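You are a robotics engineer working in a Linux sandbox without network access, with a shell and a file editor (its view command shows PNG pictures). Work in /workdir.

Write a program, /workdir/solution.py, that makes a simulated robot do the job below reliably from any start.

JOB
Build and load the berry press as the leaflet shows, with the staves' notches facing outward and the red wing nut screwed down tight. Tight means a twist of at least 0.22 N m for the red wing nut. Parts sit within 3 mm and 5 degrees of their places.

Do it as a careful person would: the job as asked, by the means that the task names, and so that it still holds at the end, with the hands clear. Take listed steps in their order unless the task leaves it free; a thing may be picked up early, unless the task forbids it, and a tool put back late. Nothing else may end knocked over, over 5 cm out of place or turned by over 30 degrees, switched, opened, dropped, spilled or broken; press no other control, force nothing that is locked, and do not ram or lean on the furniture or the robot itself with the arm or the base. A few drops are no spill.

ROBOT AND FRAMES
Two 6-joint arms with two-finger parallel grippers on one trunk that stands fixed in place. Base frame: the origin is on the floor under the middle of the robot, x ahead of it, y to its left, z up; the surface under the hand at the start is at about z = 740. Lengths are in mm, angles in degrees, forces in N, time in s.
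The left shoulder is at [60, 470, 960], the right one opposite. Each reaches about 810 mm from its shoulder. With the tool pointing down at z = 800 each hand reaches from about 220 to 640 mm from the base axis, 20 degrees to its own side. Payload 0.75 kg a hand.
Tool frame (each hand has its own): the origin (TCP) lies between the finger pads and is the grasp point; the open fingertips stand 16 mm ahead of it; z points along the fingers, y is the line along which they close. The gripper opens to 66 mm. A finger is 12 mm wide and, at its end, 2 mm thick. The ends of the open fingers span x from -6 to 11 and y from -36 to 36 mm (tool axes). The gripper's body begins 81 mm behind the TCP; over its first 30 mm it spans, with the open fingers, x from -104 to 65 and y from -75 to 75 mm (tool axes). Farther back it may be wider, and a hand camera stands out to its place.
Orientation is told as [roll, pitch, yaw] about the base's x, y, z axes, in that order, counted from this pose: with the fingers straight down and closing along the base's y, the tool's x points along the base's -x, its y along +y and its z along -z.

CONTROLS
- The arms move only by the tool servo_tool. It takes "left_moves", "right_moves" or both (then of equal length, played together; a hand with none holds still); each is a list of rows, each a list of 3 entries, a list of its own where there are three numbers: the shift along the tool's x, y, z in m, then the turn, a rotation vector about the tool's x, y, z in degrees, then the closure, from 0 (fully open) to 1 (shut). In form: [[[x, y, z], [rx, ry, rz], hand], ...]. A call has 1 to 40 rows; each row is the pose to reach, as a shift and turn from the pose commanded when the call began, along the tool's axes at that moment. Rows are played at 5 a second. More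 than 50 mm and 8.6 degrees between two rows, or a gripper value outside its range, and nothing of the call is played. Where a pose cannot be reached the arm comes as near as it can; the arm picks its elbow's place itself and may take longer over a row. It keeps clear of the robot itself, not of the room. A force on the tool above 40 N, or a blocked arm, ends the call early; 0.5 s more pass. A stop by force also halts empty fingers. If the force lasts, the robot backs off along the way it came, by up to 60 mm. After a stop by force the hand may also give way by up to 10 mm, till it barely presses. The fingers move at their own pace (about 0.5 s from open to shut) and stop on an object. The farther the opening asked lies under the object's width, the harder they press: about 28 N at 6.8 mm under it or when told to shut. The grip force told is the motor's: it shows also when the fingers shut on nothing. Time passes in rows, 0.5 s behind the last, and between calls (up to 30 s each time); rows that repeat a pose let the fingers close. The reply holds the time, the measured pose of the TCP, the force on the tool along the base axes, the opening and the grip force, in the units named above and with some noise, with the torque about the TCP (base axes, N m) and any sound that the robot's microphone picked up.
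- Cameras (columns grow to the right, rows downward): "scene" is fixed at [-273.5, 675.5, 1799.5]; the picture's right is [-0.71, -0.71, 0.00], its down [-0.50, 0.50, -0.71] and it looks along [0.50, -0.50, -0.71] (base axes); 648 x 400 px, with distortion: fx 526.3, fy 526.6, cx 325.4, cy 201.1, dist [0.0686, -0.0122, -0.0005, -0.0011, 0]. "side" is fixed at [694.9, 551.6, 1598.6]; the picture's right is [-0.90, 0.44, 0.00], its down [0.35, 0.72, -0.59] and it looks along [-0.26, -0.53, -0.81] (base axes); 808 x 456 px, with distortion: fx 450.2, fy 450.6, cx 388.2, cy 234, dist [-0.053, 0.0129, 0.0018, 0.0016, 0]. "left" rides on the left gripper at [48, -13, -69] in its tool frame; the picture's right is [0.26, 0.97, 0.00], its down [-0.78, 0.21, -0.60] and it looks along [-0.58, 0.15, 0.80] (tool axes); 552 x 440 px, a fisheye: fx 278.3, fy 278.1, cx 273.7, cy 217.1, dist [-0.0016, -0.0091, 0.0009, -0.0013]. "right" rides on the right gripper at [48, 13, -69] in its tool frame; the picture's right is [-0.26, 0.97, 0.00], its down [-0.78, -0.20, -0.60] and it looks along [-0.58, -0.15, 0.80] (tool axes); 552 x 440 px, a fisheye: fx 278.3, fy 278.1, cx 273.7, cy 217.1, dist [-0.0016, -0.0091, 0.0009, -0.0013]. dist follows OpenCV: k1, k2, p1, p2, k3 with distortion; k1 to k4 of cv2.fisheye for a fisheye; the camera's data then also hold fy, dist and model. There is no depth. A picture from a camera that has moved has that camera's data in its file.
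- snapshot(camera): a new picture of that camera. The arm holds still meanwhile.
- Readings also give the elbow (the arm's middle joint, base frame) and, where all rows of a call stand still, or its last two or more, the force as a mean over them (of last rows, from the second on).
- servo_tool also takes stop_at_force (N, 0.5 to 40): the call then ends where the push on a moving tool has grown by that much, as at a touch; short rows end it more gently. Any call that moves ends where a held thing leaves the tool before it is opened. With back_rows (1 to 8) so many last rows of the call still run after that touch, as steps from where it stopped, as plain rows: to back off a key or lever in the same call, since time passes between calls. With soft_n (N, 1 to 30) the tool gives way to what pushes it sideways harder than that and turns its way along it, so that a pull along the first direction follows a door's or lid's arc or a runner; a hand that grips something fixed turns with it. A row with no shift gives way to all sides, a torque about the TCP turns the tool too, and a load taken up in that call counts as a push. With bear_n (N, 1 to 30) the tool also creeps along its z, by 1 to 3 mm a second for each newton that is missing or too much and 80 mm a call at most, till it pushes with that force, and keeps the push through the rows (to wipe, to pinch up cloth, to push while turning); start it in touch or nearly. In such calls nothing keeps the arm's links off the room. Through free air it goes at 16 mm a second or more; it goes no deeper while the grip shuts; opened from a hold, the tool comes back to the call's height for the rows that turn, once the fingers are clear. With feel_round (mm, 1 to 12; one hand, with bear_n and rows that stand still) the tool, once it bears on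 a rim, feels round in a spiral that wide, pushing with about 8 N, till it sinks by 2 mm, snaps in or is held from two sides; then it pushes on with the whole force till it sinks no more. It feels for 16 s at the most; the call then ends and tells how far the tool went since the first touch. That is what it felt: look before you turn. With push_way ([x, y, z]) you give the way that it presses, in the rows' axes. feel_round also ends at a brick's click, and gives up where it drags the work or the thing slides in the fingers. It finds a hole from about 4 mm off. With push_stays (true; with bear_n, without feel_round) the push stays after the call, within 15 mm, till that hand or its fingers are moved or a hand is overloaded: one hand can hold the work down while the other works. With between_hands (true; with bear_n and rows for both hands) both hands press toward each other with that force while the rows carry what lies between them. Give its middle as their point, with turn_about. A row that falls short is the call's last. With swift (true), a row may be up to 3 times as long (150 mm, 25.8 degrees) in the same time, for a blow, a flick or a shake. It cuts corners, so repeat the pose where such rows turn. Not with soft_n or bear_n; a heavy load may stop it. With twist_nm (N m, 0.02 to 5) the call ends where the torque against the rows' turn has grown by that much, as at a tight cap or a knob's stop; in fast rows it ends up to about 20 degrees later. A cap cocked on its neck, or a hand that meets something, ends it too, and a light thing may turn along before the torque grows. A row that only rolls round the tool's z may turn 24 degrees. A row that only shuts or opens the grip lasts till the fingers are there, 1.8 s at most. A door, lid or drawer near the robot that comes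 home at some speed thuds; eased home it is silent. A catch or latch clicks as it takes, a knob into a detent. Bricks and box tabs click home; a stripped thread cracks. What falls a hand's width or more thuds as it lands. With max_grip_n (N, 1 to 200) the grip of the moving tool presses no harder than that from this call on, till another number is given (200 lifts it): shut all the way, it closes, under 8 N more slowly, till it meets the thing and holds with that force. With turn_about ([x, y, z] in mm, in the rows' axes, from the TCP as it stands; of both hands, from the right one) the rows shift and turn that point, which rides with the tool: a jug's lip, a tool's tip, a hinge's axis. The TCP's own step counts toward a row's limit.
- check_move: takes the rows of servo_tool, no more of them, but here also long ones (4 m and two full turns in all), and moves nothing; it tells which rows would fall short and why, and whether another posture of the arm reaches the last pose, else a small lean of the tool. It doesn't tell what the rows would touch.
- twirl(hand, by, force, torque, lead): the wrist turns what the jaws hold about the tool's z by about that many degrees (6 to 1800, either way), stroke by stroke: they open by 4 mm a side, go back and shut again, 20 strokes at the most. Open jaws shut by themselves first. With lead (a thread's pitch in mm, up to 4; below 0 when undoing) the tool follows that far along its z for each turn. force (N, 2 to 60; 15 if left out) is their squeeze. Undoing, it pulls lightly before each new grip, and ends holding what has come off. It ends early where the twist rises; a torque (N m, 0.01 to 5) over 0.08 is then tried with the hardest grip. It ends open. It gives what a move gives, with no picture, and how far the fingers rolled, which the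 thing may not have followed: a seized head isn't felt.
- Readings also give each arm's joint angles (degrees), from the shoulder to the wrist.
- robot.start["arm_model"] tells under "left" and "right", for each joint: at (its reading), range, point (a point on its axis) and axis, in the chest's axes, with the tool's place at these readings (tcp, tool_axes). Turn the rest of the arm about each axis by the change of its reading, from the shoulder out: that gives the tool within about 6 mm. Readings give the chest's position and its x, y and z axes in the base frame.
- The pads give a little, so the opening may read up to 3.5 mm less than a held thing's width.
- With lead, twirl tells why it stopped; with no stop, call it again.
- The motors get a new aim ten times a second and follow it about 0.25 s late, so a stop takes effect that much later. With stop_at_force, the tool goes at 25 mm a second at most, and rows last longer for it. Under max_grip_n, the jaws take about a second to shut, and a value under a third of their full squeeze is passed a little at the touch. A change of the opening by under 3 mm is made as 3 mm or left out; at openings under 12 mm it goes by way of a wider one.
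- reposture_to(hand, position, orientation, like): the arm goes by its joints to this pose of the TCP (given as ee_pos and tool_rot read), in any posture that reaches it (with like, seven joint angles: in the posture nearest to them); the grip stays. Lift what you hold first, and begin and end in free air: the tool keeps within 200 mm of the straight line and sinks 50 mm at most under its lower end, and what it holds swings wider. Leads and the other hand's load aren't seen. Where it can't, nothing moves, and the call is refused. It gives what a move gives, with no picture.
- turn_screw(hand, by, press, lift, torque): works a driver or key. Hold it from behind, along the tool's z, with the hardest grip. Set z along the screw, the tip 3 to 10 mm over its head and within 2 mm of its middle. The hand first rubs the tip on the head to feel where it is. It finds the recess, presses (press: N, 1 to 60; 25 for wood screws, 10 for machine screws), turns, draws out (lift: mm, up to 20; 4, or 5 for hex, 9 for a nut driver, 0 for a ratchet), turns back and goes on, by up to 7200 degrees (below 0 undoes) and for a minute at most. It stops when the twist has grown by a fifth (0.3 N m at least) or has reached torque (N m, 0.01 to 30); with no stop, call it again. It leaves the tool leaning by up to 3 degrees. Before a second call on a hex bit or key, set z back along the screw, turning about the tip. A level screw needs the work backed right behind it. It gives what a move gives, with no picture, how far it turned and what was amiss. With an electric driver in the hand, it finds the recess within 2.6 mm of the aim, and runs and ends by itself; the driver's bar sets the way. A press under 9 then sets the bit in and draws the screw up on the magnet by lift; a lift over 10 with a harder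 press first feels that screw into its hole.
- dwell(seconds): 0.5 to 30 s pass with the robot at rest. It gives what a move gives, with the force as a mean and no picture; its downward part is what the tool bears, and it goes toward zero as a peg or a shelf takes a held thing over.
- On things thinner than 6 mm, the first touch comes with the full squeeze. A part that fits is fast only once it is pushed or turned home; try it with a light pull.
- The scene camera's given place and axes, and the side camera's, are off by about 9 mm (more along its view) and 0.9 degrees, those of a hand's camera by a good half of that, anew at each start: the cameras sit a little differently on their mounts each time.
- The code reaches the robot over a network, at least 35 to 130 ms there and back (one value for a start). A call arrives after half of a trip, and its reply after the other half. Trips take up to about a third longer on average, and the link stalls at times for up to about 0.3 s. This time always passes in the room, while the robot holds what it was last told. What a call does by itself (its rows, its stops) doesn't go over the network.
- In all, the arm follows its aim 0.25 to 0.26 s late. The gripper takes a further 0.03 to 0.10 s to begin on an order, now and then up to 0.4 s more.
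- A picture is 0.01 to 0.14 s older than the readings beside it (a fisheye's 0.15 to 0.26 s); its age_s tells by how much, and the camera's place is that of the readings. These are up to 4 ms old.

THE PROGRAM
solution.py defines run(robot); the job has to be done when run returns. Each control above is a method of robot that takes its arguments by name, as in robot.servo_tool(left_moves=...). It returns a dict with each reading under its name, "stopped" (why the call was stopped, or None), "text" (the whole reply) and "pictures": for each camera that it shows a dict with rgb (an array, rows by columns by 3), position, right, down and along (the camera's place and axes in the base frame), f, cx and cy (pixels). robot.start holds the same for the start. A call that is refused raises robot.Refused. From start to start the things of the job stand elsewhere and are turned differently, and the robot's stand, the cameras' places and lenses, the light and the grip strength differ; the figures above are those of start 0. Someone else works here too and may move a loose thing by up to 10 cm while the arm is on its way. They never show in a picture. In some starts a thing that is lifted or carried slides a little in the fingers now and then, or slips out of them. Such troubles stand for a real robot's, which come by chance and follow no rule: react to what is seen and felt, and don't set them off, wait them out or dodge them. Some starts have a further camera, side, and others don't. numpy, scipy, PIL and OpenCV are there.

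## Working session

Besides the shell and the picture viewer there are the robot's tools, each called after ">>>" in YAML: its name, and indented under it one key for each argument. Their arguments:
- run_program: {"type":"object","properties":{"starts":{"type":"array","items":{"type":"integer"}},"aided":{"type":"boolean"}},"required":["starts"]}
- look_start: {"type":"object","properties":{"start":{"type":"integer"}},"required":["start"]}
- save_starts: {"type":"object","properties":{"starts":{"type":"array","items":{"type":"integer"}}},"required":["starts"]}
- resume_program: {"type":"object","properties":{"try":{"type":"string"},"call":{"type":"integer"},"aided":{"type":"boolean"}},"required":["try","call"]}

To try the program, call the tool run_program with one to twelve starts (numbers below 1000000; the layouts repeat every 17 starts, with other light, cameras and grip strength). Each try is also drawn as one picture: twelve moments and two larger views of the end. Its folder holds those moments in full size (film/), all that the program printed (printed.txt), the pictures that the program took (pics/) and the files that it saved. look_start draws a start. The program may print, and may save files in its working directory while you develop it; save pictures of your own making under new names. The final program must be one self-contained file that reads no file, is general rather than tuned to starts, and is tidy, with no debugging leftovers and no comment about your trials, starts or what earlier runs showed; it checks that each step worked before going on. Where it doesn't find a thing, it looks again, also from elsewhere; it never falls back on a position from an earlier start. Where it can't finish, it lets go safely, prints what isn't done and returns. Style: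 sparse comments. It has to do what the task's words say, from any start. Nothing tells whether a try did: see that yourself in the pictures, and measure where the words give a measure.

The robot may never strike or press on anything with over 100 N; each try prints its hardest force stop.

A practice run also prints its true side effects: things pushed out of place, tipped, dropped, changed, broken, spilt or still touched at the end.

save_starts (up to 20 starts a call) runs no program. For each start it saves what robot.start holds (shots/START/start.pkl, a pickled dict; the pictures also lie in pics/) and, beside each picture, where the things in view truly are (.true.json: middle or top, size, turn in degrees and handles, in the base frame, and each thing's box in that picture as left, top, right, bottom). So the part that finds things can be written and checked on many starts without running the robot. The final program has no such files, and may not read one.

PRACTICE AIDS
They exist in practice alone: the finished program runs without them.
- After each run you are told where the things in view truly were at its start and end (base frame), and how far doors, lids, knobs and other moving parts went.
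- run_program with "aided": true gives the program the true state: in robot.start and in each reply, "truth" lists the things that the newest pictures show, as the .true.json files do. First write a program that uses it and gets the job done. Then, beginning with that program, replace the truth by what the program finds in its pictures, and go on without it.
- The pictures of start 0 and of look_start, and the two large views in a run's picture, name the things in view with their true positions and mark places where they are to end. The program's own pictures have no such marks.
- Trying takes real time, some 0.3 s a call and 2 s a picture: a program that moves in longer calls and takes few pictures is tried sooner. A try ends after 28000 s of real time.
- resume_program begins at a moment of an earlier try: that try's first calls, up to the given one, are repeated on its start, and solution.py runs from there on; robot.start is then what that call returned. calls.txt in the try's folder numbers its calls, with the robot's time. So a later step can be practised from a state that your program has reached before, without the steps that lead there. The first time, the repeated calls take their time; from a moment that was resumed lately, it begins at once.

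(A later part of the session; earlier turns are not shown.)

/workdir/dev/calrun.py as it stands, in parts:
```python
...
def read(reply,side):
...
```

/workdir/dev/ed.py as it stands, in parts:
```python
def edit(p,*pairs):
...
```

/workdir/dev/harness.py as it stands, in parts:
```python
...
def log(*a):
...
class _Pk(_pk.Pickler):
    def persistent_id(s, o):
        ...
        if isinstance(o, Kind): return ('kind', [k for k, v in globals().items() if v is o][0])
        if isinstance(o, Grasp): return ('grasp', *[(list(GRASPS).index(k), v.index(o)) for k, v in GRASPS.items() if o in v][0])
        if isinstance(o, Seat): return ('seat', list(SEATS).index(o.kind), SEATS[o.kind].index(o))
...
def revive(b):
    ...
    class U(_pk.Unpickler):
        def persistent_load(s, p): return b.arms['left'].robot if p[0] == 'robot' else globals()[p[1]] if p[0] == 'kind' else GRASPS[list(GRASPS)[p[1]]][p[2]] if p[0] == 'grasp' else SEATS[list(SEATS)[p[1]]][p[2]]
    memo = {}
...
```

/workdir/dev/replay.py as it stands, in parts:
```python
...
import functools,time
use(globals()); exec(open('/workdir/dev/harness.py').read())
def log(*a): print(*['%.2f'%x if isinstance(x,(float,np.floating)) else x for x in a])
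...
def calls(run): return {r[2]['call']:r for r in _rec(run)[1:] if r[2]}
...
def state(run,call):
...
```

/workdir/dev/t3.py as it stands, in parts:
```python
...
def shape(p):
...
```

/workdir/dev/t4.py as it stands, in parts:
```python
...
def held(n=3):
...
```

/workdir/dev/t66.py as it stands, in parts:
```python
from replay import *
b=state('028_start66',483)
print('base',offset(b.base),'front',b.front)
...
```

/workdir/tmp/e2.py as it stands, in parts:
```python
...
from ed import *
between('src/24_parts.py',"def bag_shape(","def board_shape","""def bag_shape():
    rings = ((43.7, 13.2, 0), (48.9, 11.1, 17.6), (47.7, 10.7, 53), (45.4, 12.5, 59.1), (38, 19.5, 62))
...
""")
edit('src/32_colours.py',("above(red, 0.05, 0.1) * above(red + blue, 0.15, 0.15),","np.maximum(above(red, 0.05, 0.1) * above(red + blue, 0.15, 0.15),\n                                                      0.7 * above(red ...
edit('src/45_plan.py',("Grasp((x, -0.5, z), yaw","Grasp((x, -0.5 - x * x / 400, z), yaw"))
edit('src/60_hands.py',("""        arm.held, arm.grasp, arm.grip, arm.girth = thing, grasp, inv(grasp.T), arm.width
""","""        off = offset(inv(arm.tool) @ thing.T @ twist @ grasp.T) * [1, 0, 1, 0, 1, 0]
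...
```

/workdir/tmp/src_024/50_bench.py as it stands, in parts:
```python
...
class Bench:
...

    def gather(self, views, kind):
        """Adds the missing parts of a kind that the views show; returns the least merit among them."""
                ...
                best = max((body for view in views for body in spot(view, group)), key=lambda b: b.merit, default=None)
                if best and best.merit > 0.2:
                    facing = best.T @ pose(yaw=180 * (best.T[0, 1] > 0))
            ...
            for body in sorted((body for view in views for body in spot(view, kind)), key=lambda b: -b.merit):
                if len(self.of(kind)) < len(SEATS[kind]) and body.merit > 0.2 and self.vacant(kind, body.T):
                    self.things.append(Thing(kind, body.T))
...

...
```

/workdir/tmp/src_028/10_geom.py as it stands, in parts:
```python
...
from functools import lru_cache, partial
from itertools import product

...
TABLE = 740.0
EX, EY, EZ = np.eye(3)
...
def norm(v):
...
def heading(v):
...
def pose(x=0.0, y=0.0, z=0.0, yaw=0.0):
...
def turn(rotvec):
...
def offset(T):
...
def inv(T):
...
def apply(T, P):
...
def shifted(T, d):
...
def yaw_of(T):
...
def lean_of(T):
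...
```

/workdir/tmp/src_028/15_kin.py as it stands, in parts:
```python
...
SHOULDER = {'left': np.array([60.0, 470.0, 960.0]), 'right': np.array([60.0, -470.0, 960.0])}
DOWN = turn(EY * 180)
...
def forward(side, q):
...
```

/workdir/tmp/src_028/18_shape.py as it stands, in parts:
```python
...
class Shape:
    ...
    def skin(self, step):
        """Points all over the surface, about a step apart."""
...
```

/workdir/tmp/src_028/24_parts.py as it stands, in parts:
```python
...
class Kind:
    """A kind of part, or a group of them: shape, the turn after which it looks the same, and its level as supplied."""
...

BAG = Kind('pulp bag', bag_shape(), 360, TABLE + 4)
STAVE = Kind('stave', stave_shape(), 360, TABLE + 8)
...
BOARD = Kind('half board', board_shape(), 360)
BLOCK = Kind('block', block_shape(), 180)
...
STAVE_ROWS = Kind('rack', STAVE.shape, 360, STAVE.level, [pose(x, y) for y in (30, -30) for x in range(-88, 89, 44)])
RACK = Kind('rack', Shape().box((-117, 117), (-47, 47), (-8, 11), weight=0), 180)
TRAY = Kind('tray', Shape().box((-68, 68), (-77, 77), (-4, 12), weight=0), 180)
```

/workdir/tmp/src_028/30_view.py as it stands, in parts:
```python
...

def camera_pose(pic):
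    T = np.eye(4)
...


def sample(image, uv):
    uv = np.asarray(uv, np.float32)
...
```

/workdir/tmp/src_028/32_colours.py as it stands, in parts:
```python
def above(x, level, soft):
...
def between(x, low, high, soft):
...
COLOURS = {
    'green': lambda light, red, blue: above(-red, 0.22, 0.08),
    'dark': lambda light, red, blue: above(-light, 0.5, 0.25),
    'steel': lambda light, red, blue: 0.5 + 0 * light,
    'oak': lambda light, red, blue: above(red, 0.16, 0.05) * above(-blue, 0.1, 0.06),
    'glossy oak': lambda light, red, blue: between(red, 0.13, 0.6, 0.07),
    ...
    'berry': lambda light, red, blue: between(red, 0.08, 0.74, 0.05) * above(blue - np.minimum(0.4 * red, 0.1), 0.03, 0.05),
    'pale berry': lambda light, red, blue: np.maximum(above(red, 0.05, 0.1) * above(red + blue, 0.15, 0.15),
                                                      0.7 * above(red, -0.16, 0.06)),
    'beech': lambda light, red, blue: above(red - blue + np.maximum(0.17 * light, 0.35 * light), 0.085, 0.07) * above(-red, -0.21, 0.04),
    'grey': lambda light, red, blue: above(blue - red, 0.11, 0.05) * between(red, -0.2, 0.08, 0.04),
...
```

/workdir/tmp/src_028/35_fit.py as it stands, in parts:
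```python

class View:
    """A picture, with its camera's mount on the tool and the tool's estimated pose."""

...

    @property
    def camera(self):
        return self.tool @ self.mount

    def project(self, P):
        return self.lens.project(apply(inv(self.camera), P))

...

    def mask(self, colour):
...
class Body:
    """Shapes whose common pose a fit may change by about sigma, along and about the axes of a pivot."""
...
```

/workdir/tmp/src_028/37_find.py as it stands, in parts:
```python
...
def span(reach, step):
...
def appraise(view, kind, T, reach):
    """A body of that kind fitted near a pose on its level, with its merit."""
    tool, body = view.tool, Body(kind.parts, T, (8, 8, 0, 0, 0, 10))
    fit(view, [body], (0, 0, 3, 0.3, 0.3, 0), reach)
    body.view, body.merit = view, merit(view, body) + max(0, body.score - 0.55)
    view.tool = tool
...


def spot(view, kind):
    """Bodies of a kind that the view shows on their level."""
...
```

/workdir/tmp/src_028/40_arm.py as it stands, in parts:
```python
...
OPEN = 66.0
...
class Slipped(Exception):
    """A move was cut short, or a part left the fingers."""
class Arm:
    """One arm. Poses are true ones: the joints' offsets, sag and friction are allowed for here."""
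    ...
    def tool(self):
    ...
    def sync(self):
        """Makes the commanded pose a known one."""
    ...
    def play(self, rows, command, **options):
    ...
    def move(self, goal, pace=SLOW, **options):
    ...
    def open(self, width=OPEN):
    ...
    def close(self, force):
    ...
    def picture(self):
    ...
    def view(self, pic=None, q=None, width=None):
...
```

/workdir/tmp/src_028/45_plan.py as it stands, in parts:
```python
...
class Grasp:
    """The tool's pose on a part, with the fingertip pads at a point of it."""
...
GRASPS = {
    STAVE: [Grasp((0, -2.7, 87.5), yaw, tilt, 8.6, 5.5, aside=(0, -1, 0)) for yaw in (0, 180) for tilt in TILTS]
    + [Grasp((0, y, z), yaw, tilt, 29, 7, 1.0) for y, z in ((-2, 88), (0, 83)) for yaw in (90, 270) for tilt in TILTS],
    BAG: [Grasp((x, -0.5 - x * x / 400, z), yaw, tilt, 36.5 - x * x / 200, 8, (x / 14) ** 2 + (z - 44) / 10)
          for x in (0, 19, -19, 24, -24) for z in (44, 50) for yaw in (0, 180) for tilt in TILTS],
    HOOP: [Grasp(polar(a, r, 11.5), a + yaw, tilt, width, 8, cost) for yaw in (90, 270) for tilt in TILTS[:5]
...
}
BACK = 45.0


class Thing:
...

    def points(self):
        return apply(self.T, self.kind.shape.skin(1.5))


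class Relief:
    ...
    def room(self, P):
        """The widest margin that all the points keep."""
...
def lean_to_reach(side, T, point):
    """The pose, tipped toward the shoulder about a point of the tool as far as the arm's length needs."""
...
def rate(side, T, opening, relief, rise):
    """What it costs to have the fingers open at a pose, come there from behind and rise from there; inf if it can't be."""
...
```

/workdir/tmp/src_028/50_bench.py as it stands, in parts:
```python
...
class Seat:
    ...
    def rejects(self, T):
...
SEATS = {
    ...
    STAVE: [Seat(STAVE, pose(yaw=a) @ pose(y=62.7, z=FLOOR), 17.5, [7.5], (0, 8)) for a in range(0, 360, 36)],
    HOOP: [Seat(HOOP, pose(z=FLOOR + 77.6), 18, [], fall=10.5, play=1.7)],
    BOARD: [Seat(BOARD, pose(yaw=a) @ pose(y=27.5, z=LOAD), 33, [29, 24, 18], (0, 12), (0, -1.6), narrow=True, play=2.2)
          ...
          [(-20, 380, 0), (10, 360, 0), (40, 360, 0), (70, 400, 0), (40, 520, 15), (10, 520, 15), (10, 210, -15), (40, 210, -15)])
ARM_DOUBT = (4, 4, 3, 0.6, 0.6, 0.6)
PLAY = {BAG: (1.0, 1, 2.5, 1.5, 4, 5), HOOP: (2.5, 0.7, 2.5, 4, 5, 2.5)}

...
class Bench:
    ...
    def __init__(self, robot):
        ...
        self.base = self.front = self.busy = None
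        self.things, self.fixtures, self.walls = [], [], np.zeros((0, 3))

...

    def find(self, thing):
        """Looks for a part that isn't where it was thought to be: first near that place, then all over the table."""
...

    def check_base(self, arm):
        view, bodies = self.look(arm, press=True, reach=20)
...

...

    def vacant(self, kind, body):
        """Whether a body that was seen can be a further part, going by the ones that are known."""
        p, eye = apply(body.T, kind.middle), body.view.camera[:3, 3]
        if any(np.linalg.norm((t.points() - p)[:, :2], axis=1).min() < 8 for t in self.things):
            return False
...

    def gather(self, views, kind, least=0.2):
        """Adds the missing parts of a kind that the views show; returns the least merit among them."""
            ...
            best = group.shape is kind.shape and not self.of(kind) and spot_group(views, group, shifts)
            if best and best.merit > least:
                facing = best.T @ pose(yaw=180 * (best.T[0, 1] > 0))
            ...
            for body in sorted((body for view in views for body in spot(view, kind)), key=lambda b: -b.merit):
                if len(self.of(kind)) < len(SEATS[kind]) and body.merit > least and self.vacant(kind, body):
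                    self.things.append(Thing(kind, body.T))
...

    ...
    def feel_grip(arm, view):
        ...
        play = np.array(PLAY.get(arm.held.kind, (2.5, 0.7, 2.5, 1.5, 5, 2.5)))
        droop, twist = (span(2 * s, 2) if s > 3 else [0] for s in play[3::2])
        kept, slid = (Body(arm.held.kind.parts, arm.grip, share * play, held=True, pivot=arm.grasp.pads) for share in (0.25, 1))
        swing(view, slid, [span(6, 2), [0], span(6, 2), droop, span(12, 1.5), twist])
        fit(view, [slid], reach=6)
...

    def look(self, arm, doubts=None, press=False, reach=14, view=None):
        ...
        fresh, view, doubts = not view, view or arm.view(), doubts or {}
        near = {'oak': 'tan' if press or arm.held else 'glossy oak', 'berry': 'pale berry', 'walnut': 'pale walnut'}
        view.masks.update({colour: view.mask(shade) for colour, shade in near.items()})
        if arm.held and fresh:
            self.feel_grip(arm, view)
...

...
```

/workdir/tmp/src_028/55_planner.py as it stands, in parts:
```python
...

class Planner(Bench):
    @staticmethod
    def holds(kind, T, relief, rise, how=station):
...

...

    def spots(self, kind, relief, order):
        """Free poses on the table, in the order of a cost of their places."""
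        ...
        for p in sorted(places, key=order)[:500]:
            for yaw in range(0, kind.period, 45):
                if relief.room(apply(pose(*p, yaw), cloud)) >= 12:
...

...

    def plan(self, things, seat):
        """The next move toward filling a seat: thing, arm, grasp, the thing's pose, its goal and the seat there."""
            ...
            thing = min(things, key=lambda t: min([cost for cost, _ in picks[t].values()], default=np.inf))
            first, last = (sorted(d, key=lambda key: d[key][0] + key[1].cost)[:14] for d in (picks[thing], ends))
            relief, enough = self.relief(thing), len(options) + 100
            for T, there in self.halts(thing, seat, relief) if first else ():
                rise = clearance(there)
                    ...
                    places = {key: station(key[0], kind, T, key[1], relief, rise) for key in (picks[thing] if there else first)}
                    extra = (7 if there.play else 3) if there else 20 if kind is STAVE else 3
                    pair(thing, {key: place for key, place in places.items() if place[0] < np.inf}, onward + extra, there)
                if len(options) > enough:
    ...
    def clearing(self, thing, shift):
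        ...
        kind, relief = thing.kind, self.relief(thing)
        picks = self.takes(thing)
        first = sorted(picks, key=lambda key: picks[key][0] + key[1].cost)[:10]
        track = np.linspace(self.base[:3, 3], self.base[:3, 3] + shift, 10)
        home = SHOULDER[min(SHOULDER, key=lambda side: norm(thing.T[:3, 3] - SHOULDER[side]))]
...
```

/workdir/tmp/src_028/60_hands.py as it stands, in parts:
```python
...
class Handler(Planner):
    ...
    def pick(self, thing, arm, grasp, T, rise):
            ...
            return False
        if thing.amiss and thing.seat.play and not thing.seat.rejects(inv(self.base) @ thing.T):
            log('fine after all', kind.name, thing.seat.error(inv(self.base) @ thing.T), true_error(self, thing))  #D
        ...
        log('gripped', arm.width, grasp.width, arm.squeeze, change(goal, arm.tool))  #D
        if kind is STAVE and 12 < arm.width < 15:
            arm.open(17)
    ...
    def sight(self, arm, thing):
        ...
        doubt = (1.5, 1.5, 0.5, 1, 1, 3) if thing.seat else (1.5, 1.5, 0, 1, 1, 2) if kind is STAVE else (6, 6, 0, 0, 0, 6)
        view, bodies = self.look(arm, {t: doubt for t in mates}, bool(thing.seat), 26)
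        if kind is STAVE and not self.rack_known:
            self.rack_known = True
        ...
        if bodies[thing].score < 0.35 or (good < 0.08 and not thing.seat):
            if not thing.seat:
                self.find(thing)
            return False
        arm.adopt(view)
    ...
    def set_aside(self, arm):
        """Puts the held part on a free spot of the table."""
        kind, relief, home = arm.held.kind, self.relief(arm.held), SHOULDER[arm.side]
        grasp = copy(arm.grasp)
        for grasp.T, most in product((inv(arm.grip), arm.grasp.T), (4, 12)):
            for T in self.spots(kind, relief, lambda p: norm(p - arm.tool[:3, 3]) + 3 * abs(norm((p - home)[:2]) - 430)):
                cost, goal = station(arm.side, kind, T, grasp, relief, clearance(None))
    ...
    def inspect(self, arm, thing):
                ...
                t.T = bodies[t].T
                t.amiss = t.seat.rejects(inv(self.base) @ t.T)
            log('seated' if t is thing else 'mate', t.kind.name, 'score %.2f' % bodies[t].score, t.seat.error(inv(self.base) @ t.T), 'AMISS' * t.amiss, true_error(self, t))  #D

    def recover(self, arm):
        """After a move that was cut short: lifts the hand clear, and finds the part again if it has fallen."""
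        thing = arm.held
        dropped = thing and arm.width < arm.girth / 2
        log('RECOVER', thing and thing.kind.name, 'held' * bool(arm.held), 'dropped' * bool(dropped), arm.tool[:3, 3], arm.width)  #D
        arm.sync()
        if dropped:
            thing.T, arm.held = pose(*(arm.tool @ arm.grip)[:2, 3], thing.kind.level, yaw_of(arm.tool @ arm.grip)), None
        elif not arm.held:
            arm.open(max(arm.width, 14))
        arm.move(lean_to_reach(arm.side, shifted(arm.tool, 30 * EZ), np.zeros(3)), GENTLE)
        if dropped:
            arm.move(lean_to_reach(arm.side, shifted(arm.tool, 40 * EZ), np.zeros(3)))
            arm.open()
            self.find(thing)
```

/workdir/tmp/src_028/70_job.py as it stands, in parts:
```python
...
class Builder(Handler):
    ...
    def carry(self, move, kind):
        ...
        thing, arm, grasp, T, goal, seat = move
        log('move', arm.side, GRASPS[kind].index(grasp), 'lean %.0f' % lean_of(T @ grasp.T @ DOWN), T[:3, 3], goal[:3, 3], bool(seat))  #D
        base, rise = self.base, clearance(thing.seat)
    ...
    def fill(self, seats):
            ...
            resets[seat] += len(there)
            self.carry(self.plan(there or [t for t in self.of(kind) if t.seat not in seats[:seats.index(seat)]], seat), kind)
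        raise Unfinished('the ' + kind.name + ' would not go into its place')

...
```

```bash
cd /workdir/dev && cat > e1.py <<'EOF'
from ed import *
edit('src/32_colours.py',("""    'pale berry': lambda light, red, blue: np.maximum(above(red, 0.05, 0.1) * above(red + blue, 0.15, 0.15),
                                                      0.7 * above(red, -0.16, 0.06)),
""","""    'glossy berry': lambda light, red, blue: above(red, 0.05, 0.1) * above(red + blue, 0.15, 0.15),
    'pale berry': lambda *tones: np.maximum(COLOURS['glossy berry'](*tones), 0.7 * above(tones[1], -0.16, 0.06)),
"""),
("""class View:
""","""ON_TABLE = {'oak': 'glossy oak', 'berry': 'glossy berry', 'walnut': 'pale walnut'}
ON_PRESS = {'oak': 'tan', 'berry': 'pale berry', 'walnut': 'pale walnut'}


class View:
"""))
edit('src/32_colours.py',("}\n\n\nON_TABLE","}\nON_TABLE"))
between('src/30_view.py','def camera_pose','def sample','')
edit('src/24_parts.py',("""BAG = Kind(""","""def toppled(kind, axis):
    \"\"\"A kind of part as it lies after a quarter turn about an axis.\"\"\"
    rest = turn(90 * axis) @ pose(*-kind.middle)
    return Kind(kind.name, kind.shape, 180, TABLE, [shifted(rest, -apply(rest, kind.shape.skin(4))[:, 2].min() * EZ)])


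BAG = Kind("""),
("""RACK = Kind(""","""LYING = {kind: [toppled(kind, axis) for axis in (EX, EY)] for kind in (STAVE, BLOCK)}
RACK = Kind("""))
edit('src/37_find.py',("""    tool, body = view.tool, Body(kind.parts, T, (8, 8, 0, 0, 0, 10))
""","""    tool, body = view.tool, Body(kind.parts, T, (8, 8, 8, 3, 3, 10) if lean_of(kind.parts[0][1]) > 45 else (8, 8, 0, 0, 0, 10))
"""),("body.view, body.merit = view, merit","body.view, body.kind, body.merit = view, kind, merit"))
edit('src/45_plan.py',("BACK = 45.0\n","""SLANTS = [sign * a for sign in (1, -1) for a in (35, 45, 55, 60, 75, 90, 105)]
RIGHTING = {
    STAVE: [Grasp((0, y, z), yaw, tilt, 29, 9, abs(z - 68) / 20) for y in (6, -6) for z in (68, 45) for yaw in (90, 270) for tilt in SLANTS]
    + [Grasp((x, 0, z), yaw, tilt, 14, 9, abs(z - 68) / 20) for x in (8, -8) for z in (68, 45) for yaw in (0, 180) for tilt in SLANTS],
    BLOCK: [Grasp((x, 0, 26), yaw, tilt, 56) for x in (4, -4) for yaw in (0, 180) for tilt in SLANTS]
    + [Grasp((0, y, 26), yaw, tilt, 24, 9) for y in (14, -14) for yaw in (90, 270) for tilt in SLANTS],
}
BACK = 45.0
"""),
("""    def points(self):
""","""    @property
    def lying(self):
        return lean_of(self.T) > 45

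    def points(self):
"""))
edit('src/50_bench.py',
("fall=10.5, play=1.7","fall=10.5, play=2.0"),
("BAG: (1.0, 1, 2.5, 1.5, 4, 5)","BAG: (2, 1, 2.5, 1.5, 0.5, 5)"),
("self.things, self.fixtures, self.walls = [], [], np.zeros((0, 3))","self.things, self.missing, self.fixtures, self.walls = [], [], [], np.zeros((0, 3))"),
("""        droop, twist = (span(2 * s, 2) if s > 3 else [0] for s in play[3::2])
""","""        droop, twist = (span(2 * s, 2) if s > 3 else [0] for s in play[3::2])
        pitch = span(12, 1.5) if play[4] > 3 else [0]
"""),("droop, span(12, 1.5), twist","droop, pitch, twist"),
("""        near = {'oak': 'tan' if press or arm.held else 'glossy oak', 'berry': 'pale berry', 'walnut': 'pale walnut'}
        view.masks.update({colour: view.mask(shade) for colour, shade in near.items()})
""","""        view.masks.update({colour: view.mask(shade) for colour, shade in (ON_PRESS if press or arm.held else ON_TABLE).items()})
"""),
("""    def vacant(self, kind, body):
        \"\"\"Whether a body that was seen can be a further part, going by the ones that are known.\"\"\"
        p, eye = apply(body.T, kind.middle), body.view.camera[:3, 3]
""","""    def vacant(self, body):
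        \"\"\"Whether a body that was seen can be a further part, going by the ones that are known.\"\"\"
        kind, eye = body.kind, body.view.camera[:3, 3]
        p = apply(body.T, kind.middle)
"""),("self.vacant(kind, body)","self.vacant(body)"),("def gather(self, views, kind, least=0.2):","def gather(self, views, kind):"),
("if best and best.merit > least:","if best and best.merit > 0.2:"),("body.merit > least and","body.merit > 0.2 and"))
between('src/50_bench.py','    def find(self, thing):','    def check_base','''    def lose(self, thing):
        """Gives up a part's place. A stave is looked for later, when those in the rack no longer hide it."""
        log('LOST', thing.kind.name, thing.T[:3, 3])  #D
        self.things.remove(thing)
        if thing.kind is STAVE and norm((thing.T - self.base)[:2, 3]) > 150:
            self.missing.append(thing)
        else:
            self.find(thing)

    def find(self, thing):
        """Looks for a part, standing or lying: first near the place where it was, then all over the table."""
        kind, views = thing.kind, []
        tours = [[place] for place in self.overlooks(thing.T[:3, 3])]
        tours += [[(arm, self.outlook(side, *place)) for place in sweep] for sweep in SWEEPS for side, arm in self.arms.items()]
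        self.fixtures.append(thing)
        try:
            for tour in tours:
                for arm, goal in tour:
                    self.travel(arm, goal)
                    views.append(arm.view())
                    views[-1].own += [Body(t.kind.parts, t.T, seen=0) for t in self.of(kind)]
                bodies = [body for view in views[-len(tour):] for rest in [kind] + LYING.get(kind, []) for body in spot(view, rest)]
                best = max(filter(self.vacant, bodies), key=lambda body: body.merit, default=None)
                log('search', *[(round(float(b.merit), 2), offset(b.T)[[0, 1, 2, 5]], int(lean_of(b.kind.parts[0][1]))) for b in sorted(bodies, key=lambda b: -b.merit)[:3]])  #D
                if best and best.merit > (0.2 if tour is tours[-1] else 0.3):
                    thing.T, thing.seat, thing.amiss = best.T @ best.kind.parts[0][1], None, False
                    self.things.append(thing)
                    return
        finally:
            self.fixtures.remove(thing)
        raise Unfinished('the ' + kind.name + ' was not found again')

    def study(self, stave):
        """Looks at a lying stave from several sides, to tell its ends and its faces apart."""
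        middle, relief = pose(*STAVE.middle), self.relief()
        p, along = apply(stave.T, STAVE.middle), heading(stave.T[:3, 2])
        arm = min(self.arms.values(), key=lambda arm: norm(p - SHOULDER[arm.side]))
        ways = [stave.T @ middle @ turn(EX * flip) @ pose(yaw=roll) @ inv(middle) for flip in (0, 180) for roll in range(0, 360, 90)]
        scores = np.zeros(len(ways))
        for yaw in (90, 135, 45, -45, -135, -90):
            goal = lean_to_reach(arm.side, pose(*p, along + yaw) @ pose(-55, 0, 95) @ DOWN, np.array([-55, 0, 95]))
            if rate(arm.side, goal, OPEN, relief, 0) == np.inf:
                continue
            self.travel(arm, goal)
            pic = arm.picture()
            for i, stave.T in enumerate(list(ways)):
                body = self.look(arm, {stave: TUMBLED}, False, 26, arm.view(pic))[1][stave]
                scores[i] += body.score
                ways[i] = body.T if body.score > 0.4 else stave.T
            log('study', yaw, scores)  #D
        stave.T = ways[scores.argmax()]

''')
edit('src/50_bench.py',("ARM_DOUBT = (4, 4, 3, 0.6, 0.6, 0.6)\n","ARM_DOUBT, TUMBLED = (4, 4, 3, 0.6, 0.6, 0.6), (6, 6, 6, 3, 3, 8)\n"))
between('src/55_planner.py','    def spots(','    def plan(','''    def spots(self, kind, relief, order, tight=False):
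        """Free poses on the table, in the order of a cost of their places."""
        nearest = max(self.front + (10 if tight else kind.radius - 10), 245)
        places = [np.array([x, y, TABLE]) for x in np.arange(nearest, 640, 20) for y in range(-600, 601, 20)]
        cloud = apply(kind.parts[0][1], kind.shape.skin(4)) * [1, 1, 0]
        for p in sorted(places, key=order)[:500]:
            for yaw in range(0, 360 if kind in LYING.get(STAVE) else kind.period, 45):
                if relief.room(apply(pose(*p, yaw), cloud)) >= (7.5 if tight else 12):
                    yield pose(*p, yaw)

    def halts(self, thing, seat, relief):
        """Where a part may be put down to be taken up anew: the pose, the seat if it is one, and what that costs."""
        for other in SEATS[thing.kind]:
            if other is not seat and all(t.seat is not other for t in self.things):
                yield self.base @ other.at, other, 7 if other.play else 3
        for tight in (False, True):
            for T in self.spots(thing.kind, relief, lambda p: max(norm((p - s)[:2]) for s in SHOULDER.values()), tight):
                yield T, None, (20 if thing.kind is STAVE else 3) + 10 * tight

    def righting(self, thing):
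        """A move that stands a lying part up, or else lays it down so that this can be done."""
        kind, relief = thing.kind, self.relief(thing)
        rest = pose(*-thing.T[:2, 3]) @ thing.T
        down = np.round(thing.T[2, :3])
        rest = turn(Rotation.align_vectors([EZ], [down])[0].as_rotvec(degrees=True)) @ pose(*-kind.middle)
        laid = Kind(kind.name, kind.shape, 360, TABLE, [shifted(rest, -apply(rest, kind.shape.skin(4))[:, 2].min() * EZ)])

        def costs(side, T, grasps):
            found = {grasp: rate(side, T @ grasp.T, grasp.opening, relief, clearance(None)) + grasp.cost for grasp in grasps}
            return {grasp: cost for grasp, cost in found.items() if cost < np.inf}
        steep, options = [grasp for grasp in RIGHTING[kind] if lean_of(grasp.T @ DOWN) < 65], []
        for side, target in product(SHOULDER, (kind, laid)):
            picks = costs(side, thing.T, steep if target is kind else RIGHTING[kind])
            order = partial(handiness, SHOULDER[side], thing.T[:3, 3])
            for T in islice(self.spots(target, relief, order), 600 if picks else 0):
                goal = T @ target.parts[0][1]
                ends = costs(side, goal, sorted(picks, key=picks.get)[:6])
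                onward = 0 if target is kind else 6 + min(costs(side, goal, steep).values(), default=np.inf) if ends else np.inf
                options += [(picks[grasp] + cost + onward + 2 * thing.failures[side, grasp], thing, self.arms[side], grasp, thing.T, goal, None)
                            for grasp, cost in ends.items()]
        best = min(options, key=lambda o: o[0], default=[np.inf])
        log('RIGHT', kind.name, 'cost %.1f' % best[0], len(options), best[0] < np.inf and lean_of(best[5]))  #D
        return best[1:] if best[0] < np.inf else None

''')
edit('src/55_planner.py',
("range(0, 360 if kind in LYING.get(STAVE) else kind.period, 45)","range(0, kind.period, 45)"),
("        rest = pose(*-thing.T[:2, 3]) @ thing.T\n",""),
("""class Planner(Bench):
""","""def handiness(shoulder, origin, p):
    \"\"\"What it costs to use a place of the table for something that comes from the origin.\"\"\"
    return norm(p - origin) + 3 * abs(norm((p - shoulder)[:2]) - 430)


def cheapest(ways, count):
    \"\"\"The best few of some ways to hold a part, for each arm.\"\"\"
    ranked = sorted(ways, key=lambda key: ways[key][0] + key[1].cost)
    return [key for side in SHOULDER for key in [key for key in ranked if key[0] == side][:count]]


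class Planner(Bench):
"""),
("""            first, last = (sorted(d, key=lambda key: d[key][0] + key[1].cost)[:14] for d in (picks[thing], ends))
""","""            first, last = cheapest(picks[thing], 12), cheapest(ends, 12)
"""),
("for T, there in self.halts(thing, seat, relief) if first else ():","for T, there, extra in self.halts(thing, seat, relief) if first else ():"),
("                    extra = (7 if there.play else 3) if there else 20 if kind is STAVE else 3\n",""),
("""        picks = self.takes(thing)
        first = sorted(picks, key=lambda key: picks[key][0] + key[1].cost)[:10]
""","""        picks = self.takes(thing)
        first = sorted(cheapest(picks, 10), key=lambda key: picks[key][0] + key[1].cost)[:10]
"""))
edit('src/55_planner.py',("sorted(cheapest(picks, 10), key=lambda key: picks[key][0] + key[1].cost)[:10]","sorted(picks, key=lambda key: picks[key][0] + key[1].cost)[:10]"))
edit('src/10_geom.py',("from itertools import product","from itertools import islice, product"))
edit('src/60_hands.py',
("if thing.amiss and thing.seat.play and not thing.seat.rejects","if thing.amiss and not thing.seat.rejects"),
("if kind is STAVE and 12 < arm.width < 15:","if kind is STAVE and grasp.width < 12 < arm.width < 15:"),
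("""        view, bodies = self.look(arm, {t: doubt for t in mates}, bool(thing.seat), 26)
""","""        view, bodies = self.look(arm, {t: TUMBLED if t.lying else doubt for t in mates}, bool(thing.seat), 26)
"""),
("""            if not thing.seat:
                self.find(thing)
""","""            if not thing.seat or bodies[thing].score < 0.25:
                self.lose(thing)
"""),
("        kind, relief, home = arm.held.kind, self.relief(arm.held), SHOULDER[arm.side]\n        grasp = copy(arm.grasp)\n","        kind, relief, grasp = arm.held.kind, self.relief(arm.held), copy(arm.grasp)\n"),
("lambda p: norm(p - arm.tool[:3, 3]) + 3 * abs(norm((p - home)[:2]) - 430)","partial(handiness, SHOULDER[arm.side], arm.tool[:3, 3])"),
("t.amiss = t.seat.rejects(inv(self.base) @ t.T)","t.amiss = t.seat.rejects(inv(self.base) @ t.T) or bodies[t].score < 0.3"))
between('src/60_hands.py','    def recover(',None,'''    def recover(self, arm):
        """After a move that was cut short: lifts the hand clear, and finds the part again if it has fallen."""
        thing = arm.held
        dropped = thing and arm.width < arm.girth / 2
        log('RECOVER', thing and thing.kind.name, 'held' * bool(arm.held), 'dropped' * bool(dropped), arm.tool[:3, 3], arm.width)  #D
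        arm.sync()
        if dropped:
            T, arm.held = arm.tool @ arm.grip, None
            free = [seat for seat in SEATS[thing.kind] if all(t.seat is not seat for t in self.things)]
            thing.seat = next((seat for seat in free if norm((T - self.base @ seat.at)[:2, 3]) < 15), None)
            thing.T = pose(*T[:2, 3], TABLE + thing.seat.at[2, 3] if thing.seat else thing.kind.level, yaw_of(T))
        elif not arm.held:
            arm.open(max(arm.width, 14))
        arm.move(lean_to_reach(arm.side, shifted(arm.tool, 30 * EZ), np.zeros(3)), GENTLE)
        if dropped:
            arm.move(lean_to_reach(arm.side, shifted(arm.tool, 40 * EZ), np.zeros(3)))
            arm.open()
            if thing.seat:
                self.inspect(arm, thing)
                thing.amiss = True
            else:
                self.lose(thing)
''')
edit('src/70_job.py',
("""            self.carry(self.plan(there or [t for t in self.of(kind) if t.seat not in seats[:seats.index(seat)]], seat), kind)
""","""            things = there or [t for t in self.of(kind) if t.seat not in seats[:seats.index(seat)]]
            if not things:
                self.find(self.missing.pop())
                continue
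            lying = next((t for t in things if t.lying), None)
            if lying and kind is STAVE:
                self.study(lying)
            self.carry(self.righting(lying) if lying else self.plan(things, seat), kind)
"""),
("GRASPS[kind].index(grasp), 'lean","(GRASPS[kind] + RIGHTING.get(kind, [])).index(grasp), 'lean"))
EOF
python3 e1.py && cd .. && python3 - <<'EOF'
s=open('dev/harness.py').read()
s=s.replace("if isinstance(o, Grasp): return ('grasp', *[(list(GRASPS).index(k), v.index(o)) for k, v in GRASPS.items() if o in v][0])","if isinstance(o, Grasp): return ('grasp', *[(list(GRASPS).index(k), w.index(o)) for k, v in GRASPS.items() for w in [v + RIGHTING.get(k, [])] if o in w][0])")
s=s.replace("GRASPS[list(GRASPS)[p[1]]][p[2]] if p[0] == 'grasp'","(lambda k: GRASPS[k] + RIGHTING.get(k, []))(list(GRASPS)[p[1]])[p[2]] if p[0] == 'grasp'")
open('dev/harness.py','w').write(s)
EOF
python3 build.py && python3 dev/names.py && cd dev && cat > t.py <<'EOF'
from replay import *
import time
b=state('028_start66',483)
seat=sorted(SEATS[BOARD],key=lambda s:-norm((b.base@s.at)[:3,3]-SHOULDER['left']))[1]
t0=time.time(); m=b.plan([t for t in b.of(BOARD) if not t.seat],seat); print(m[1].side,offset(m[4]),time.time()-t0)
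# fallen stave of start 65
C=calls('028_start65')
for c in (360,362,364,366):
    b=state('028_start65',c); v=b.arm.view(); v.own+=[Body(t.kind.parts,t.T,seen=0) for t in b.of(STAVE)]
    t0=time.time(); B=[x for rest in [STAVE]+LYING[STAVE] for x in spot(v,rest)]
    print(c,[(round(x.merit,2),offset(x.T)[[0,1,2,5]],LYING[STAVE].index(x.kind) if x.kind is not STAVE else 'up',b.vacant(x)) for x in sorted(B,key=lambda x:-x.merit)[:3]],round(time.time()-t0,1))
b.things=[t for t in b.things if t.kind is not STAVE or t.seat]
for k in LYING[STAVE]+LYING[BLOCK]:
  for yaw,z in ((0,0),(98,8),(180,0),(270,0)):
    kind=STAVE if k.shape is STAVE.shape else BLOCK
    t=Thing(kind,pose(513 if z else 430,406 if z else 520,TABLE+z,yaw)@k.parts[0][1]); b.things.append(t); t0=time.time(); m=b.righting(t); b.things.remove(t)
    if m: print('   ',yaw,z,m[1].side,'leans %.0f %.0f'%(lean_of(m[3]@m[2].T@DOWN),lean_of(m[4]@m[2].T@DOWN)),apply(m[4],kind.middle),round(time.time()-t0,1))
EOF
python3 t.py | sed 's/np.float64//g; s/array//g'
```

```text
[{'name': 'oak stave', 'centre': [513.0, 406.0, 762.0], 'size': [29.0, 14.0, 95.0], 'yaw': -172.0, 'tilt': 90, 'foot_top_z': [748.0, 777.0]}]Traceback (most recent call last):
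  File "/workdir/dev/e1.py", line 2, in <module>
    edit('src/32_colours.py',("""    'pale berry': lambda light, red, blue: np.maximum(above(red, 0.05, 0.1) * above(red + blue, 0.15, 0.15),
    ~~~~^^^^^^^^^^^^^^^^^^^^^^^^^^^^^^^^^^^^^^^^^^^^^^^^^^^^^^^^^^^^^^^^^^^^^^^^^^^^^^^^^^^^^^^^^^^^^^^^^^^^^^^^^^^^^^^^^^^^^^^^^^^^^^^^^^^^^
                                                          0.7 * above(red, -0.16, 0.06)),
                                                          ^^^^^^^^^^^^^^^^^^^^^^^^^^^^^^^
    ...<8 lines>...
    class View:
    ^^^^^^^^^^^
    """))
    ^^^^^
  File "/workdir/dev/ed.py", line 4, in edit
    assert s.count(a)==1,(p,s.count(a),a); s=s.replace(a,b)
           ^^^^^^^^^^^^^
AssertionError: ('/workdir/src/32_colours.py', 0, 'class View:\n')
python3.13: can't open file '/workdir/dev/build.py': [Errno 2] No such file or directory
```

```bash
cd /workdir/dev && python3 - <<'EOF'
s=open('e1.py').read()
i=s.index('"""),\n("""class View:'); j=s.index("between('src/30_view.py'")
s=s[:i]+'''"""))
open('/workdir/src/32_colours.py','a').write("""ON_TABLE = {'oak': 'glossy oak', 'berry': 'glossy berry', 'walnut': 'pale walnut'}
ON_PRESS = {'oak': 'tan', 'berry': 'pale berry', 'walnut': 'pale walnut'}
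""")
'''+s[j:]
open('e1.py','w').write(s)
EOF
python3 e1.py && cd .. && python3 - <<'EOF'
s=open('dev/harness.py').read()
s=s.replace("if isinstance(o, Grasp): return ('grasp', *[(list(GRASPS).index(k), v.index(o)) for k, v in GRASPS.items() if o in v][0])","if isinstance(o, Grasp): return ('grasp', *[(list(GRASPS).index(k), w.index(o)) for k, v in GRASPS.items() for w in [v + RIGHTING.get(k, [])] if o in w][0])")
s=s.replace("GRASPS[list(GRASPS)[p[1]]][p[2]] if p[0] == 'grasp'","(lambda k: GRASPS[k] + RIGHTING.get(k, []))(list(GRASPS)[p[1]])[p[2]] if p[0] == 'grasp'")
open('dev/harness.py','w').write(s)
EOF
cd /workdir; python3 build.py && python3 dev/names.py; cd dev && cat > t.py <<'EOF'
from replay import *
import time
b=state('028_start66',483)
seat=sorted(SEATS[BOARD],key=lambda s:-norm((b.base@s.at)[:3,3]-SHOULDER['left']))[1]
t0=time.time(); m=b.plan([t for t in b.of(BOARD) if not t.seat],seat); print(m[1].side,offset(m[4]),time.time()-t0)
# fallen stave of start 65
C=calls('028_start65')
for c in (360,362,364,366):
    b=state('028_start65',c); v=b.arm.view(); v.own+=[Body(t.kind.parts,t.T,seen=0) for t in b.of(STAVE)]
    t0=time.time(); B=[x for rest in [STAVE]+LYING[STAVE] for x in spot(v,rest)]
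    print(c,[(round(x.merit,2),offset(x.T)[[0,1,2,5]],LYING[STAVE].index(x.kind) if x.kind is not STAVE else 'up',b.vacant(x)) for x in sorted(B,key=lambda x:-x.merit)[:3]],round(time.time()-t0,1))
b.things=[t for t in b.things if t.kind is not STAVE or t.seat]; b.fixtures=b.fixtures[:2]
for k in LYING[STAVE]+LYING[BLOCK]:
  for yaw,z in ((0,0),(98,8),(180,0),(270,0)):
    kind=STAVE if k.shape is STAVE.shape else BLOCK
    t=Thing(kind,pose(513 if z else 430,406 if z else 520,TABLE+z,yaw)@k.parts[0][1]); b.things.append(t); t0=time.time(); m=b.righting(t); b.things.remove(t)
    if m: print('   ',yaw,z,m[1].side,'leans %.0f %.0f'%(lean_of(m[3]@m[2].T@DOWN),lean_of(m[4]@m[2].T@DOWN)),apply(m[4],kind.middle),round(time.time()-t0,1))
EOF
python3 t.py | sed 's/np.float64//g; s/array//g'
```

```text
2206 lines
undefined ['.__dict__', '.passed']
unused ['persistent_id', 'persistent_load', 'reducer_override']
plan half board 1 cost 12.2 29 [97]
right [ 354. -240.  740.    0.    0.  180.] 2.812565803527832
360 [] 0.1
362 [] 0.0
364 [] 0.0
366 [((0.41), ([573.1, -70.4, 738.9,  -3.2]), 0, False), ((0.3), ([519.1, 403.8, 749.1,   5.8]), 0, np.True_), ((0.24), ([523.8, 403.9, 738.4, 102.3]), 1, np.True_)] 1.0
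RIGHT stave cost 6.4 4645 0.00
    0 0 left leans 35 55 [408.8 480.  787.5] 16.6
RIGHT stave cost inf 0 False
RIGHT stave cost 6.2 4859 0.00
    180 0 left leans 35 55 [548.8 520.  787.5] 17.4
RIGHT stave cost 8.6 2699 90.00
    270 0 left leans 0 0 [388.8 520.  747. ] 12.2
RIGHT stave cost 5.9 4918 0.00
    0 0 left leans 45 45 [528.8 600.  787.5] 19.7
RIGHT stave cost 7.4 4843 0.00
    98 8 left leans 45 45 [548.8 520.  787.5] 17.8
RIGHT stave cost 8.6 3261 90.00
    180 0 left leans 0 0 [388.8 500.  754.5] 15.6
RIGHT stave cost 6.2 5009 0.00
    270 0 left leans 35 55 [408.8 480.  787.5] 19.4
RIGHT block cost 6.2 3681 0.00
    0 0 left leans 35 55 [605. 600. 758.] 13.8
RIGHT block cost 7.7 3392 0.00
    98 8 left leans 35 55 [605. 580. 758.] 14.9
RIGHT block cost 6.1 3642 0.00
    180 0 left leans 35 55 [605. 600. 758.] 13.0
RIGHT block cost 8.6 3342 90.00
    270 0 left leans 0 0 [405.  520.  767.1] 12.8
RIGHT block cost 6.8 3099 0.00
    0 0 left leans 35 55 [605. 600. 758.] 9.4
RIGHT block cost inf 0 False
RIGHT block cost 8.6 1576 90.00
    180 0 left leans 0 0 [385.  520.  751.1] 6.7
RIGHT block cost 6.3 3552 0.00
    270 0 left leans 45 45 [305. 600. 758.] 10.4
```

```bash
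cd /workdir/dev && python3 - <<'EOF'
from ed import *
edit('src/55_planner.py',("range(-600, 601, 20)","range(-560, 561, 20)"),("600 if picks else 0","400 if picks else 0"))
EOF
cat > drop.py <<'EOF'

# dev: lets staves fall on purpose
_D = dict(n=0, due=0, rng=None)
_pick, _send = Handler.pick, Arm.send
def _dpick(self, thing, arm, grasp, T, rise):
    fresh = thing.kind is STAVE and not thing.lying and thing.T[2, 3] > TABLE + 5 and not thing.seat
    ok = _pick(self, thing, arm, grasp, T, rise)
    if _D['rng'] is None: _D['rng'] = np.random.default_rng(int(abs(self.base[0, 3]) * 100))
    if ok and fresh:
        _D['n'] += 1
        if _D['n'] in (2, 6, 10): _D['due'] = int(_D['rng'].integers(3, 13))
    return ok
def _dsend(self, commands, **options):
    if _D['due'] and self.held and len(commands) > 12:
        r, _D['due'] = _D['due'], 0
        poses = [forward(self.side, q) for q in [self.command] + commands[:r + 2]]
        steps = [offset(inv(poses[0]) @ T) for T in poses[1:]]
        self.play([[(d[:3] / 1000).tolist(), d[3:].tolist(), 1.0 if i < r - 1 else 0.7] for i, d in enumerate(steps)], commands[r + 1])
        self.close(200); log('TESTDROP', r)
        raise Slipped('the held thing left the tool')
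    return _send(self, commands, **options)
Handler.pick, Arm.send = _dpick, _dsend
def _build(self):
    self.persist(self.survey); self.persist(self.draw_base); self.persist(self.fill, SEATS[STAVE])
Builder.build = _build
EOF
cd .. && python3 build.py dev/drop.py && python3 dev/names.py
```

```text
2232 lines
undefined ['.__dict__', '.passed']
unused ['persistent_id', 'persistent_load', 'reducer_override']
```

>>> run_program:
  starts: [68,69,70,71]
  aided: true

```text
start 68: the program ran to its end; ended at 158 s after 78 calls; force stops 0; side effects: none; picture: runs/029_start68/film.png
truly, at the start (base frame, mm): press base middle [372.0, 18.0, 848.0], turned -84.0 degrees; oak stave middle [458.0, 373.0, 795.0], turned -63.0 degrees; oak stave middle [479.0, 334.0, 795.0], turned -63.0 degrees; oak stave middle [499.0, 295.0, 795.0], turned -63.0 degrees; oak stave middle [519.0, 255.0, 795.0], turned -63.0 degrees; oak stave middle [539.0, 216.0, 795.0], turned -63.0 degrees; oak stave middle [512.0, 400.0, 795.0], turned -63.0 degrees; oak stave middle [532.0, 361.0, 795.0], turned -63.0 degrees; oak stave middle [552.0, 322.0, 795.0], turned -63.0 degrees; oak stave middle [572.0, 283.0, 795.0], turned -63.0 degrees; oak stave middle [592.0, 244.0, 795.0], turned -63.0 degrees; green hoop middle [291.0, 272.0, 748.0], turned -82.0 degrees; pulp bag middle [336.0, -188.0, 775.0], turned -89.0 degrees; half board middle [301.0, -461.0, 760.0], turned -73.0 degrees; press block middle [383.0, -319.0, 758.0], turned 79.0 degrees; pulp bag middle [266.0, -189.0, 775.0], turned 91.0 degrees
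truly, at the end (base frame, mm): press base middle [323.0, 64.0, 848.0], turned -83.0 degrees; oak stave middle [359.0, 8.0, 838.0], turned 25.0 degrees; oak stave middle [478.0, 334.0, 795.0], turned -63.0 degrees; oak stave middle [498.0, 294.0, 795.0], turned -63.0 degrees; oak stave middle [519.0, 255.0, 795.0], turned -63.0 degrees; oak stave middle [539.0, 216.0, 795.0], turned -63.0 degrees; oak stave middle [511.0, 400.0, 795.0], turned -63.0 degrees; oak stave middle [532.0, 361.0, 795.0], turned -63.0 degrees; oak stave middle [552.0, 322.0, 795.0], turned -63.0 degrees; oak stave middle [572.0, 283.0, 795.0], turned -63.0 degrees; oak stave middle [592.0, 244.0, 795.0], turned -63.0 degrees; green hoop middle [291.0, 272.0, 748.0], turned -82.0 degrees; pulp bag middle [336.0, -188.0, 775.0], turned -89.0 degrees; half board middle [301.0, -461.0, 760.0], turned -73.0 degrees; press block middle [383.0, -319.0, 758.0], turned 79.0 degrees; pulp bag middle [266.0, -189.0, 775.0], turned 91.0 degrees
TypeError: can't multiply sequence by non-int of type 'numpy.bool'

start 69: the program ran to its end; ended at 191 s after 99 calls; force stops 0; side effects: none; picture: runs/029_start69/film.png
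truly, at the start (base frame, mm): press base middle [545.0, 54.0, 848.0], turned -100.0 degrees; oak stave middle [613.0, 442.0, 795.0], turned -110.0 degrees; oak stave middle [598.0, 400.0, 795.0], turned -110.0 degrees; oak stave middle [583.0, 359.0, 795.0], turned -110.0 degrees; oak stave middle [569.0, 317.0, 795.0], turned -110.0 degrees; oak stave middle [554.0, 276.0, 795.0], turned -110.0 degrees; oak stave middle [669.0, 421.0, 795.0], turned -110.0 degrees; oak stave middle [655.0, 380.0, 795.0], turned -110.0 degrees; oak stave middle [640.0, 339.0, 795.0], turned -110.0 degrees; oak stave middle [625.0, 297.0, 795.0], turned -110.0 degrees; oak stave middle [610.0, 256.0, 795.0], turned -110.0 degrees; green hoop middle [414.0, 346.0, 748.0], turned 104.0 degrees; pulp bag middle [446.0, -154.0, 775.0], turned -82.0 degrees; half board middle [366.0, -307.0, 760.0], turned -89.0 degrees; press block middle [603.0, -326.0, 758.0], turned 108.0 degrees; pulp bag middle [377.0, -164.0, 775.0], turned 98.0 degrees
truly, at the end (base frame, mm): press base middle [397.0, 135.0, 848.0], turned -99.0 degrees; oak stave middle [613.0, 442.0, 795.0], turned -110.0 degrees; oak stave middle [598.0, 400.0, 795.0], turned -110.0 degrees; oak stave middle [583.0, 359.0, 795.0], turned -110.0 degrees; oak stave middle [569.0, 317.0, 795.0], turned -110.0 degrees; oak stave middle [554.0, 276.0, 795.0], turned -110.0 degrees; oak stave middle [669.0, 421.0, 795.0], turned -110.0 degrees; oak stave middle [655.0, 380.0, 795.0], turned -110.0 degrees; oak stave middle [640.0, 339.0, 795.0], turned -110.0 degrees; oak stave middle [625.0, 297.0, 795.0], turned -110.0 degrees; oak stave middle [343.0, 143.0, 838.0], turned -99.0 degrees; green hoop middle [414.0, 346.0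, 748.0], turned 104.0 degrees; pulp bag middle [446.0, -154.0, 775.0], turned -82.0 degrees; half board middle [366.0, -307.0, 760.0], turned -89.0 degrees; press block middle [603.0, -326.0, 758.0], turned 108.0 degrees; pulp bag middle [377.0, -164.0, 775.0], turned 98.0 degrees
TypeError: can't multiply sequence by non-int of type 'numpy.bool'

start 70: the program ran to its end; ended at 151 s after 76 calls; force stops 1, the hardest at 40 N; side effects: none; picture: runs/029_start70/film.png
truly, at the start (base frame, mm): press base middle [453.0, 164.0, 848.0], turned -84.0 degrees; oak stave middle [494.0, 549.0, 795.0], turned -91.0 degrees; oak stave middle [493.0, 505.0, 795.0], turned -91.0 degrees; oak stave middle [492.0, 461.0, 795.0], turned -91.0 degrees; oak stave middle [491.0, 417.0, 795.0], turned -91.0 degrees; oak stave middle [490.0, 373.0, 795.0], turned -91.0 degrees; oak stave middle [554.0, 548.0, 795.0], turned -91.0 degrees; oak stave middle [553.0, 504.0, 795.0], turned -91.0 degrees; oak stave middle [552.0, 460.0, 795.0], turned -91.0 degrees; oak stave middle [551.0, 416.0, 795.0], turned -91.0 degrees; oak stave middle [550.0, 372.0, 795.0], turned -91.0 degrees; green hoop middle [336.0, 445.0, 748.0], turned -89.0 degrees; pulp bag middle [336.0, -64.0, 775.0], turned -104.0 degrees; half board middle [371.0, -217.0, 760.0], turned -83.0 degrees; press block middle [484.0, 3.0, 758.0], turned 132.0 degrees; pulp bag middle [268.0, -47.0, 775.0], turned 76.0 degrees
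truly, at the end (base frame, mm): press base middle [440.0, 173.0, 848.0], turned -83.0 degrees; oak stave middle [494.0, 549.0, 795.0], turned -91.0 degrees; oak stave middle [493.0, 505.0, 795.0], turned -91.0 degrees; oak stave middle [492.0, 461.0, 795.0], turned -91.0 degrees; oak stave middle [491.0, 417.0, 795.0], turned -91.0 degrees; oak stave middle [503.0, 143.0, 838.0], turned 61.0 degrees; oak stave middle [554.0, 548.0, 795.0], turned -91.0 degrees; oak stave middle [553.0, 504.0, 795.0], turned -91.0 degrees; oak stave middle [552.0, 460.0, 795.0], turned -91.0 degrees; oak stave middle [551.0, 416.0, 795.0], turned -91.0 degrees; oak stave middle [550.0, 372.0, 795.0], turned -91.0 degrees; green hoop middle [336.0, 445.0, 748.0], turned -89.0 degrees; pulp bag middle [336.0, -64.0, 775.0], turned -104.0 degrees; half board middle [371.0, -217.0, 760.0], turned -83.0 degrees; press block middle [484.0, 3.0, 758.0], turned 132.0 degrees; pulp bag middle [268.0, -47.0, 775.0], turned 76.0 degrees
TypeError: can't multiply sequence by non-int of type 'numpy.bool'

start 71: the program ran to its end; ended at 178 s after 95 calls; force stops 4, the hardest at 40 N; side effects: none; picture: runs/029_start71/film.png
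truly, at the start (base frame, mm): press base middle [378.0, -57.0, 848.0], turned -89.0 degrees; oak stave middle [531.0, 282.0, 795.0], turned -90.0 degrees; oak stave middle [531.0, 238.0, 795.0], turned -90.0 degrees; oak stave middle [531.0, 194.0, 795.0], turned -90.0 degrees; oak stave middle [531.0, 150.0, 795.0], turned -90.0 degrees; oak stave middle [531.0, 106.0, 795.0], turned -90.0 degrees; oak stave middle [591.0, 282.0, 795.0], turned -90.0 degrees; oak stave middle [591.0, 238.0, 795.0], turned -90.0 degrees; oak stave middle [591.0, 194.0, 795.0], turned -90.0 degrees; oak stave middle [591.0, 150.0, 795.0], turned -90.0 degrees; oak stave middle [591.0, 106.0, 795.0], turned -90.0 degrees; green hoop middle [372.0, 237.0, 748.0], turned -99.0 degrees; pulp bag middle [423.0, -265.0, 775.0], turned -85.0 degrees; half board middle [264.0, -538.0, 760.0], turned 87.0 degrees; press block middle [590.0, -11.0, 758.0], turned 23.0 degrees; pulp bag middle [353.0, -271.0, 775.0], turned 95.0 degrees
truly, at the end (base frame, mm): press base middle [299.0, 46.0, 848.0], turned -88.0 degrees; oak stave middle [329.0, -13.0, 838.0], turned 21.0 degrees; oak stave middle [530.0, 237.0, 795.0], turned -90.0 degrees; oak stave middle [530.0, 193.0, 795.0], turned -90.0 degrees; oak stave middle [530.0, 149.0, 795.0], turned -90.0 degrees; oak stave middle [531.0, 105.0, 795.0], turned -90.0 degrees; oak stave middle [590.0, 282.0, 795.0], turned -90.0 degrees; oak stave middle [590.0, 238.0, 795.0], turned -90.0 degrees; oak stave middle [590.0, 194.0, 795.0], turned -90.0 degrees; oak stave middle [590.0, 150.0, 795.0], turned -90.0 degrees; oak stave middle [591.0, 106.0, 795.0], turned -90.0 degrees; green hoop middle [372.0, 237.0, 748.0], turned -99.0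 degrees; pulp bag middle [423.0, -265.0, 775.0], turned -85.0 degrees; half board middle [264.0, -538.0, 760.0], turned 87.0 degrees; press block middle [590.0, -11.0, 758.0], turned 23.0 degrees; pulp bag middle [353.0, -271.0, 775.0], turned 95.0 degrees
TypeError: can't multiply sequence by non-int of type 'numpy.bool'
```

```bash
cd /workdir && sed -i "s/'AMISS' \* t.amiss/'AMISS' * bool(t.amiss)/" src/60_hands.py && grep -n "' \* " src/*.py | cut -c1-170; python3 build.py dev/drop.py
```

```text
src/60_hands.py:229:            log('seated' if t is thing else 'mate', t.kind.name, 'score %.2f' % bodies[t].score, t.seat.error(inv(self.base) @ t.T), 'AMISS' * bool(t.
src/60_hands.py:235:        log('RECOVER', thing and thing.kind.name, 'held' * bool(arm.held), 'dropped' * bool(dropped), arm.tool[:3, 3], arm.width)  #D
2232 lines
```

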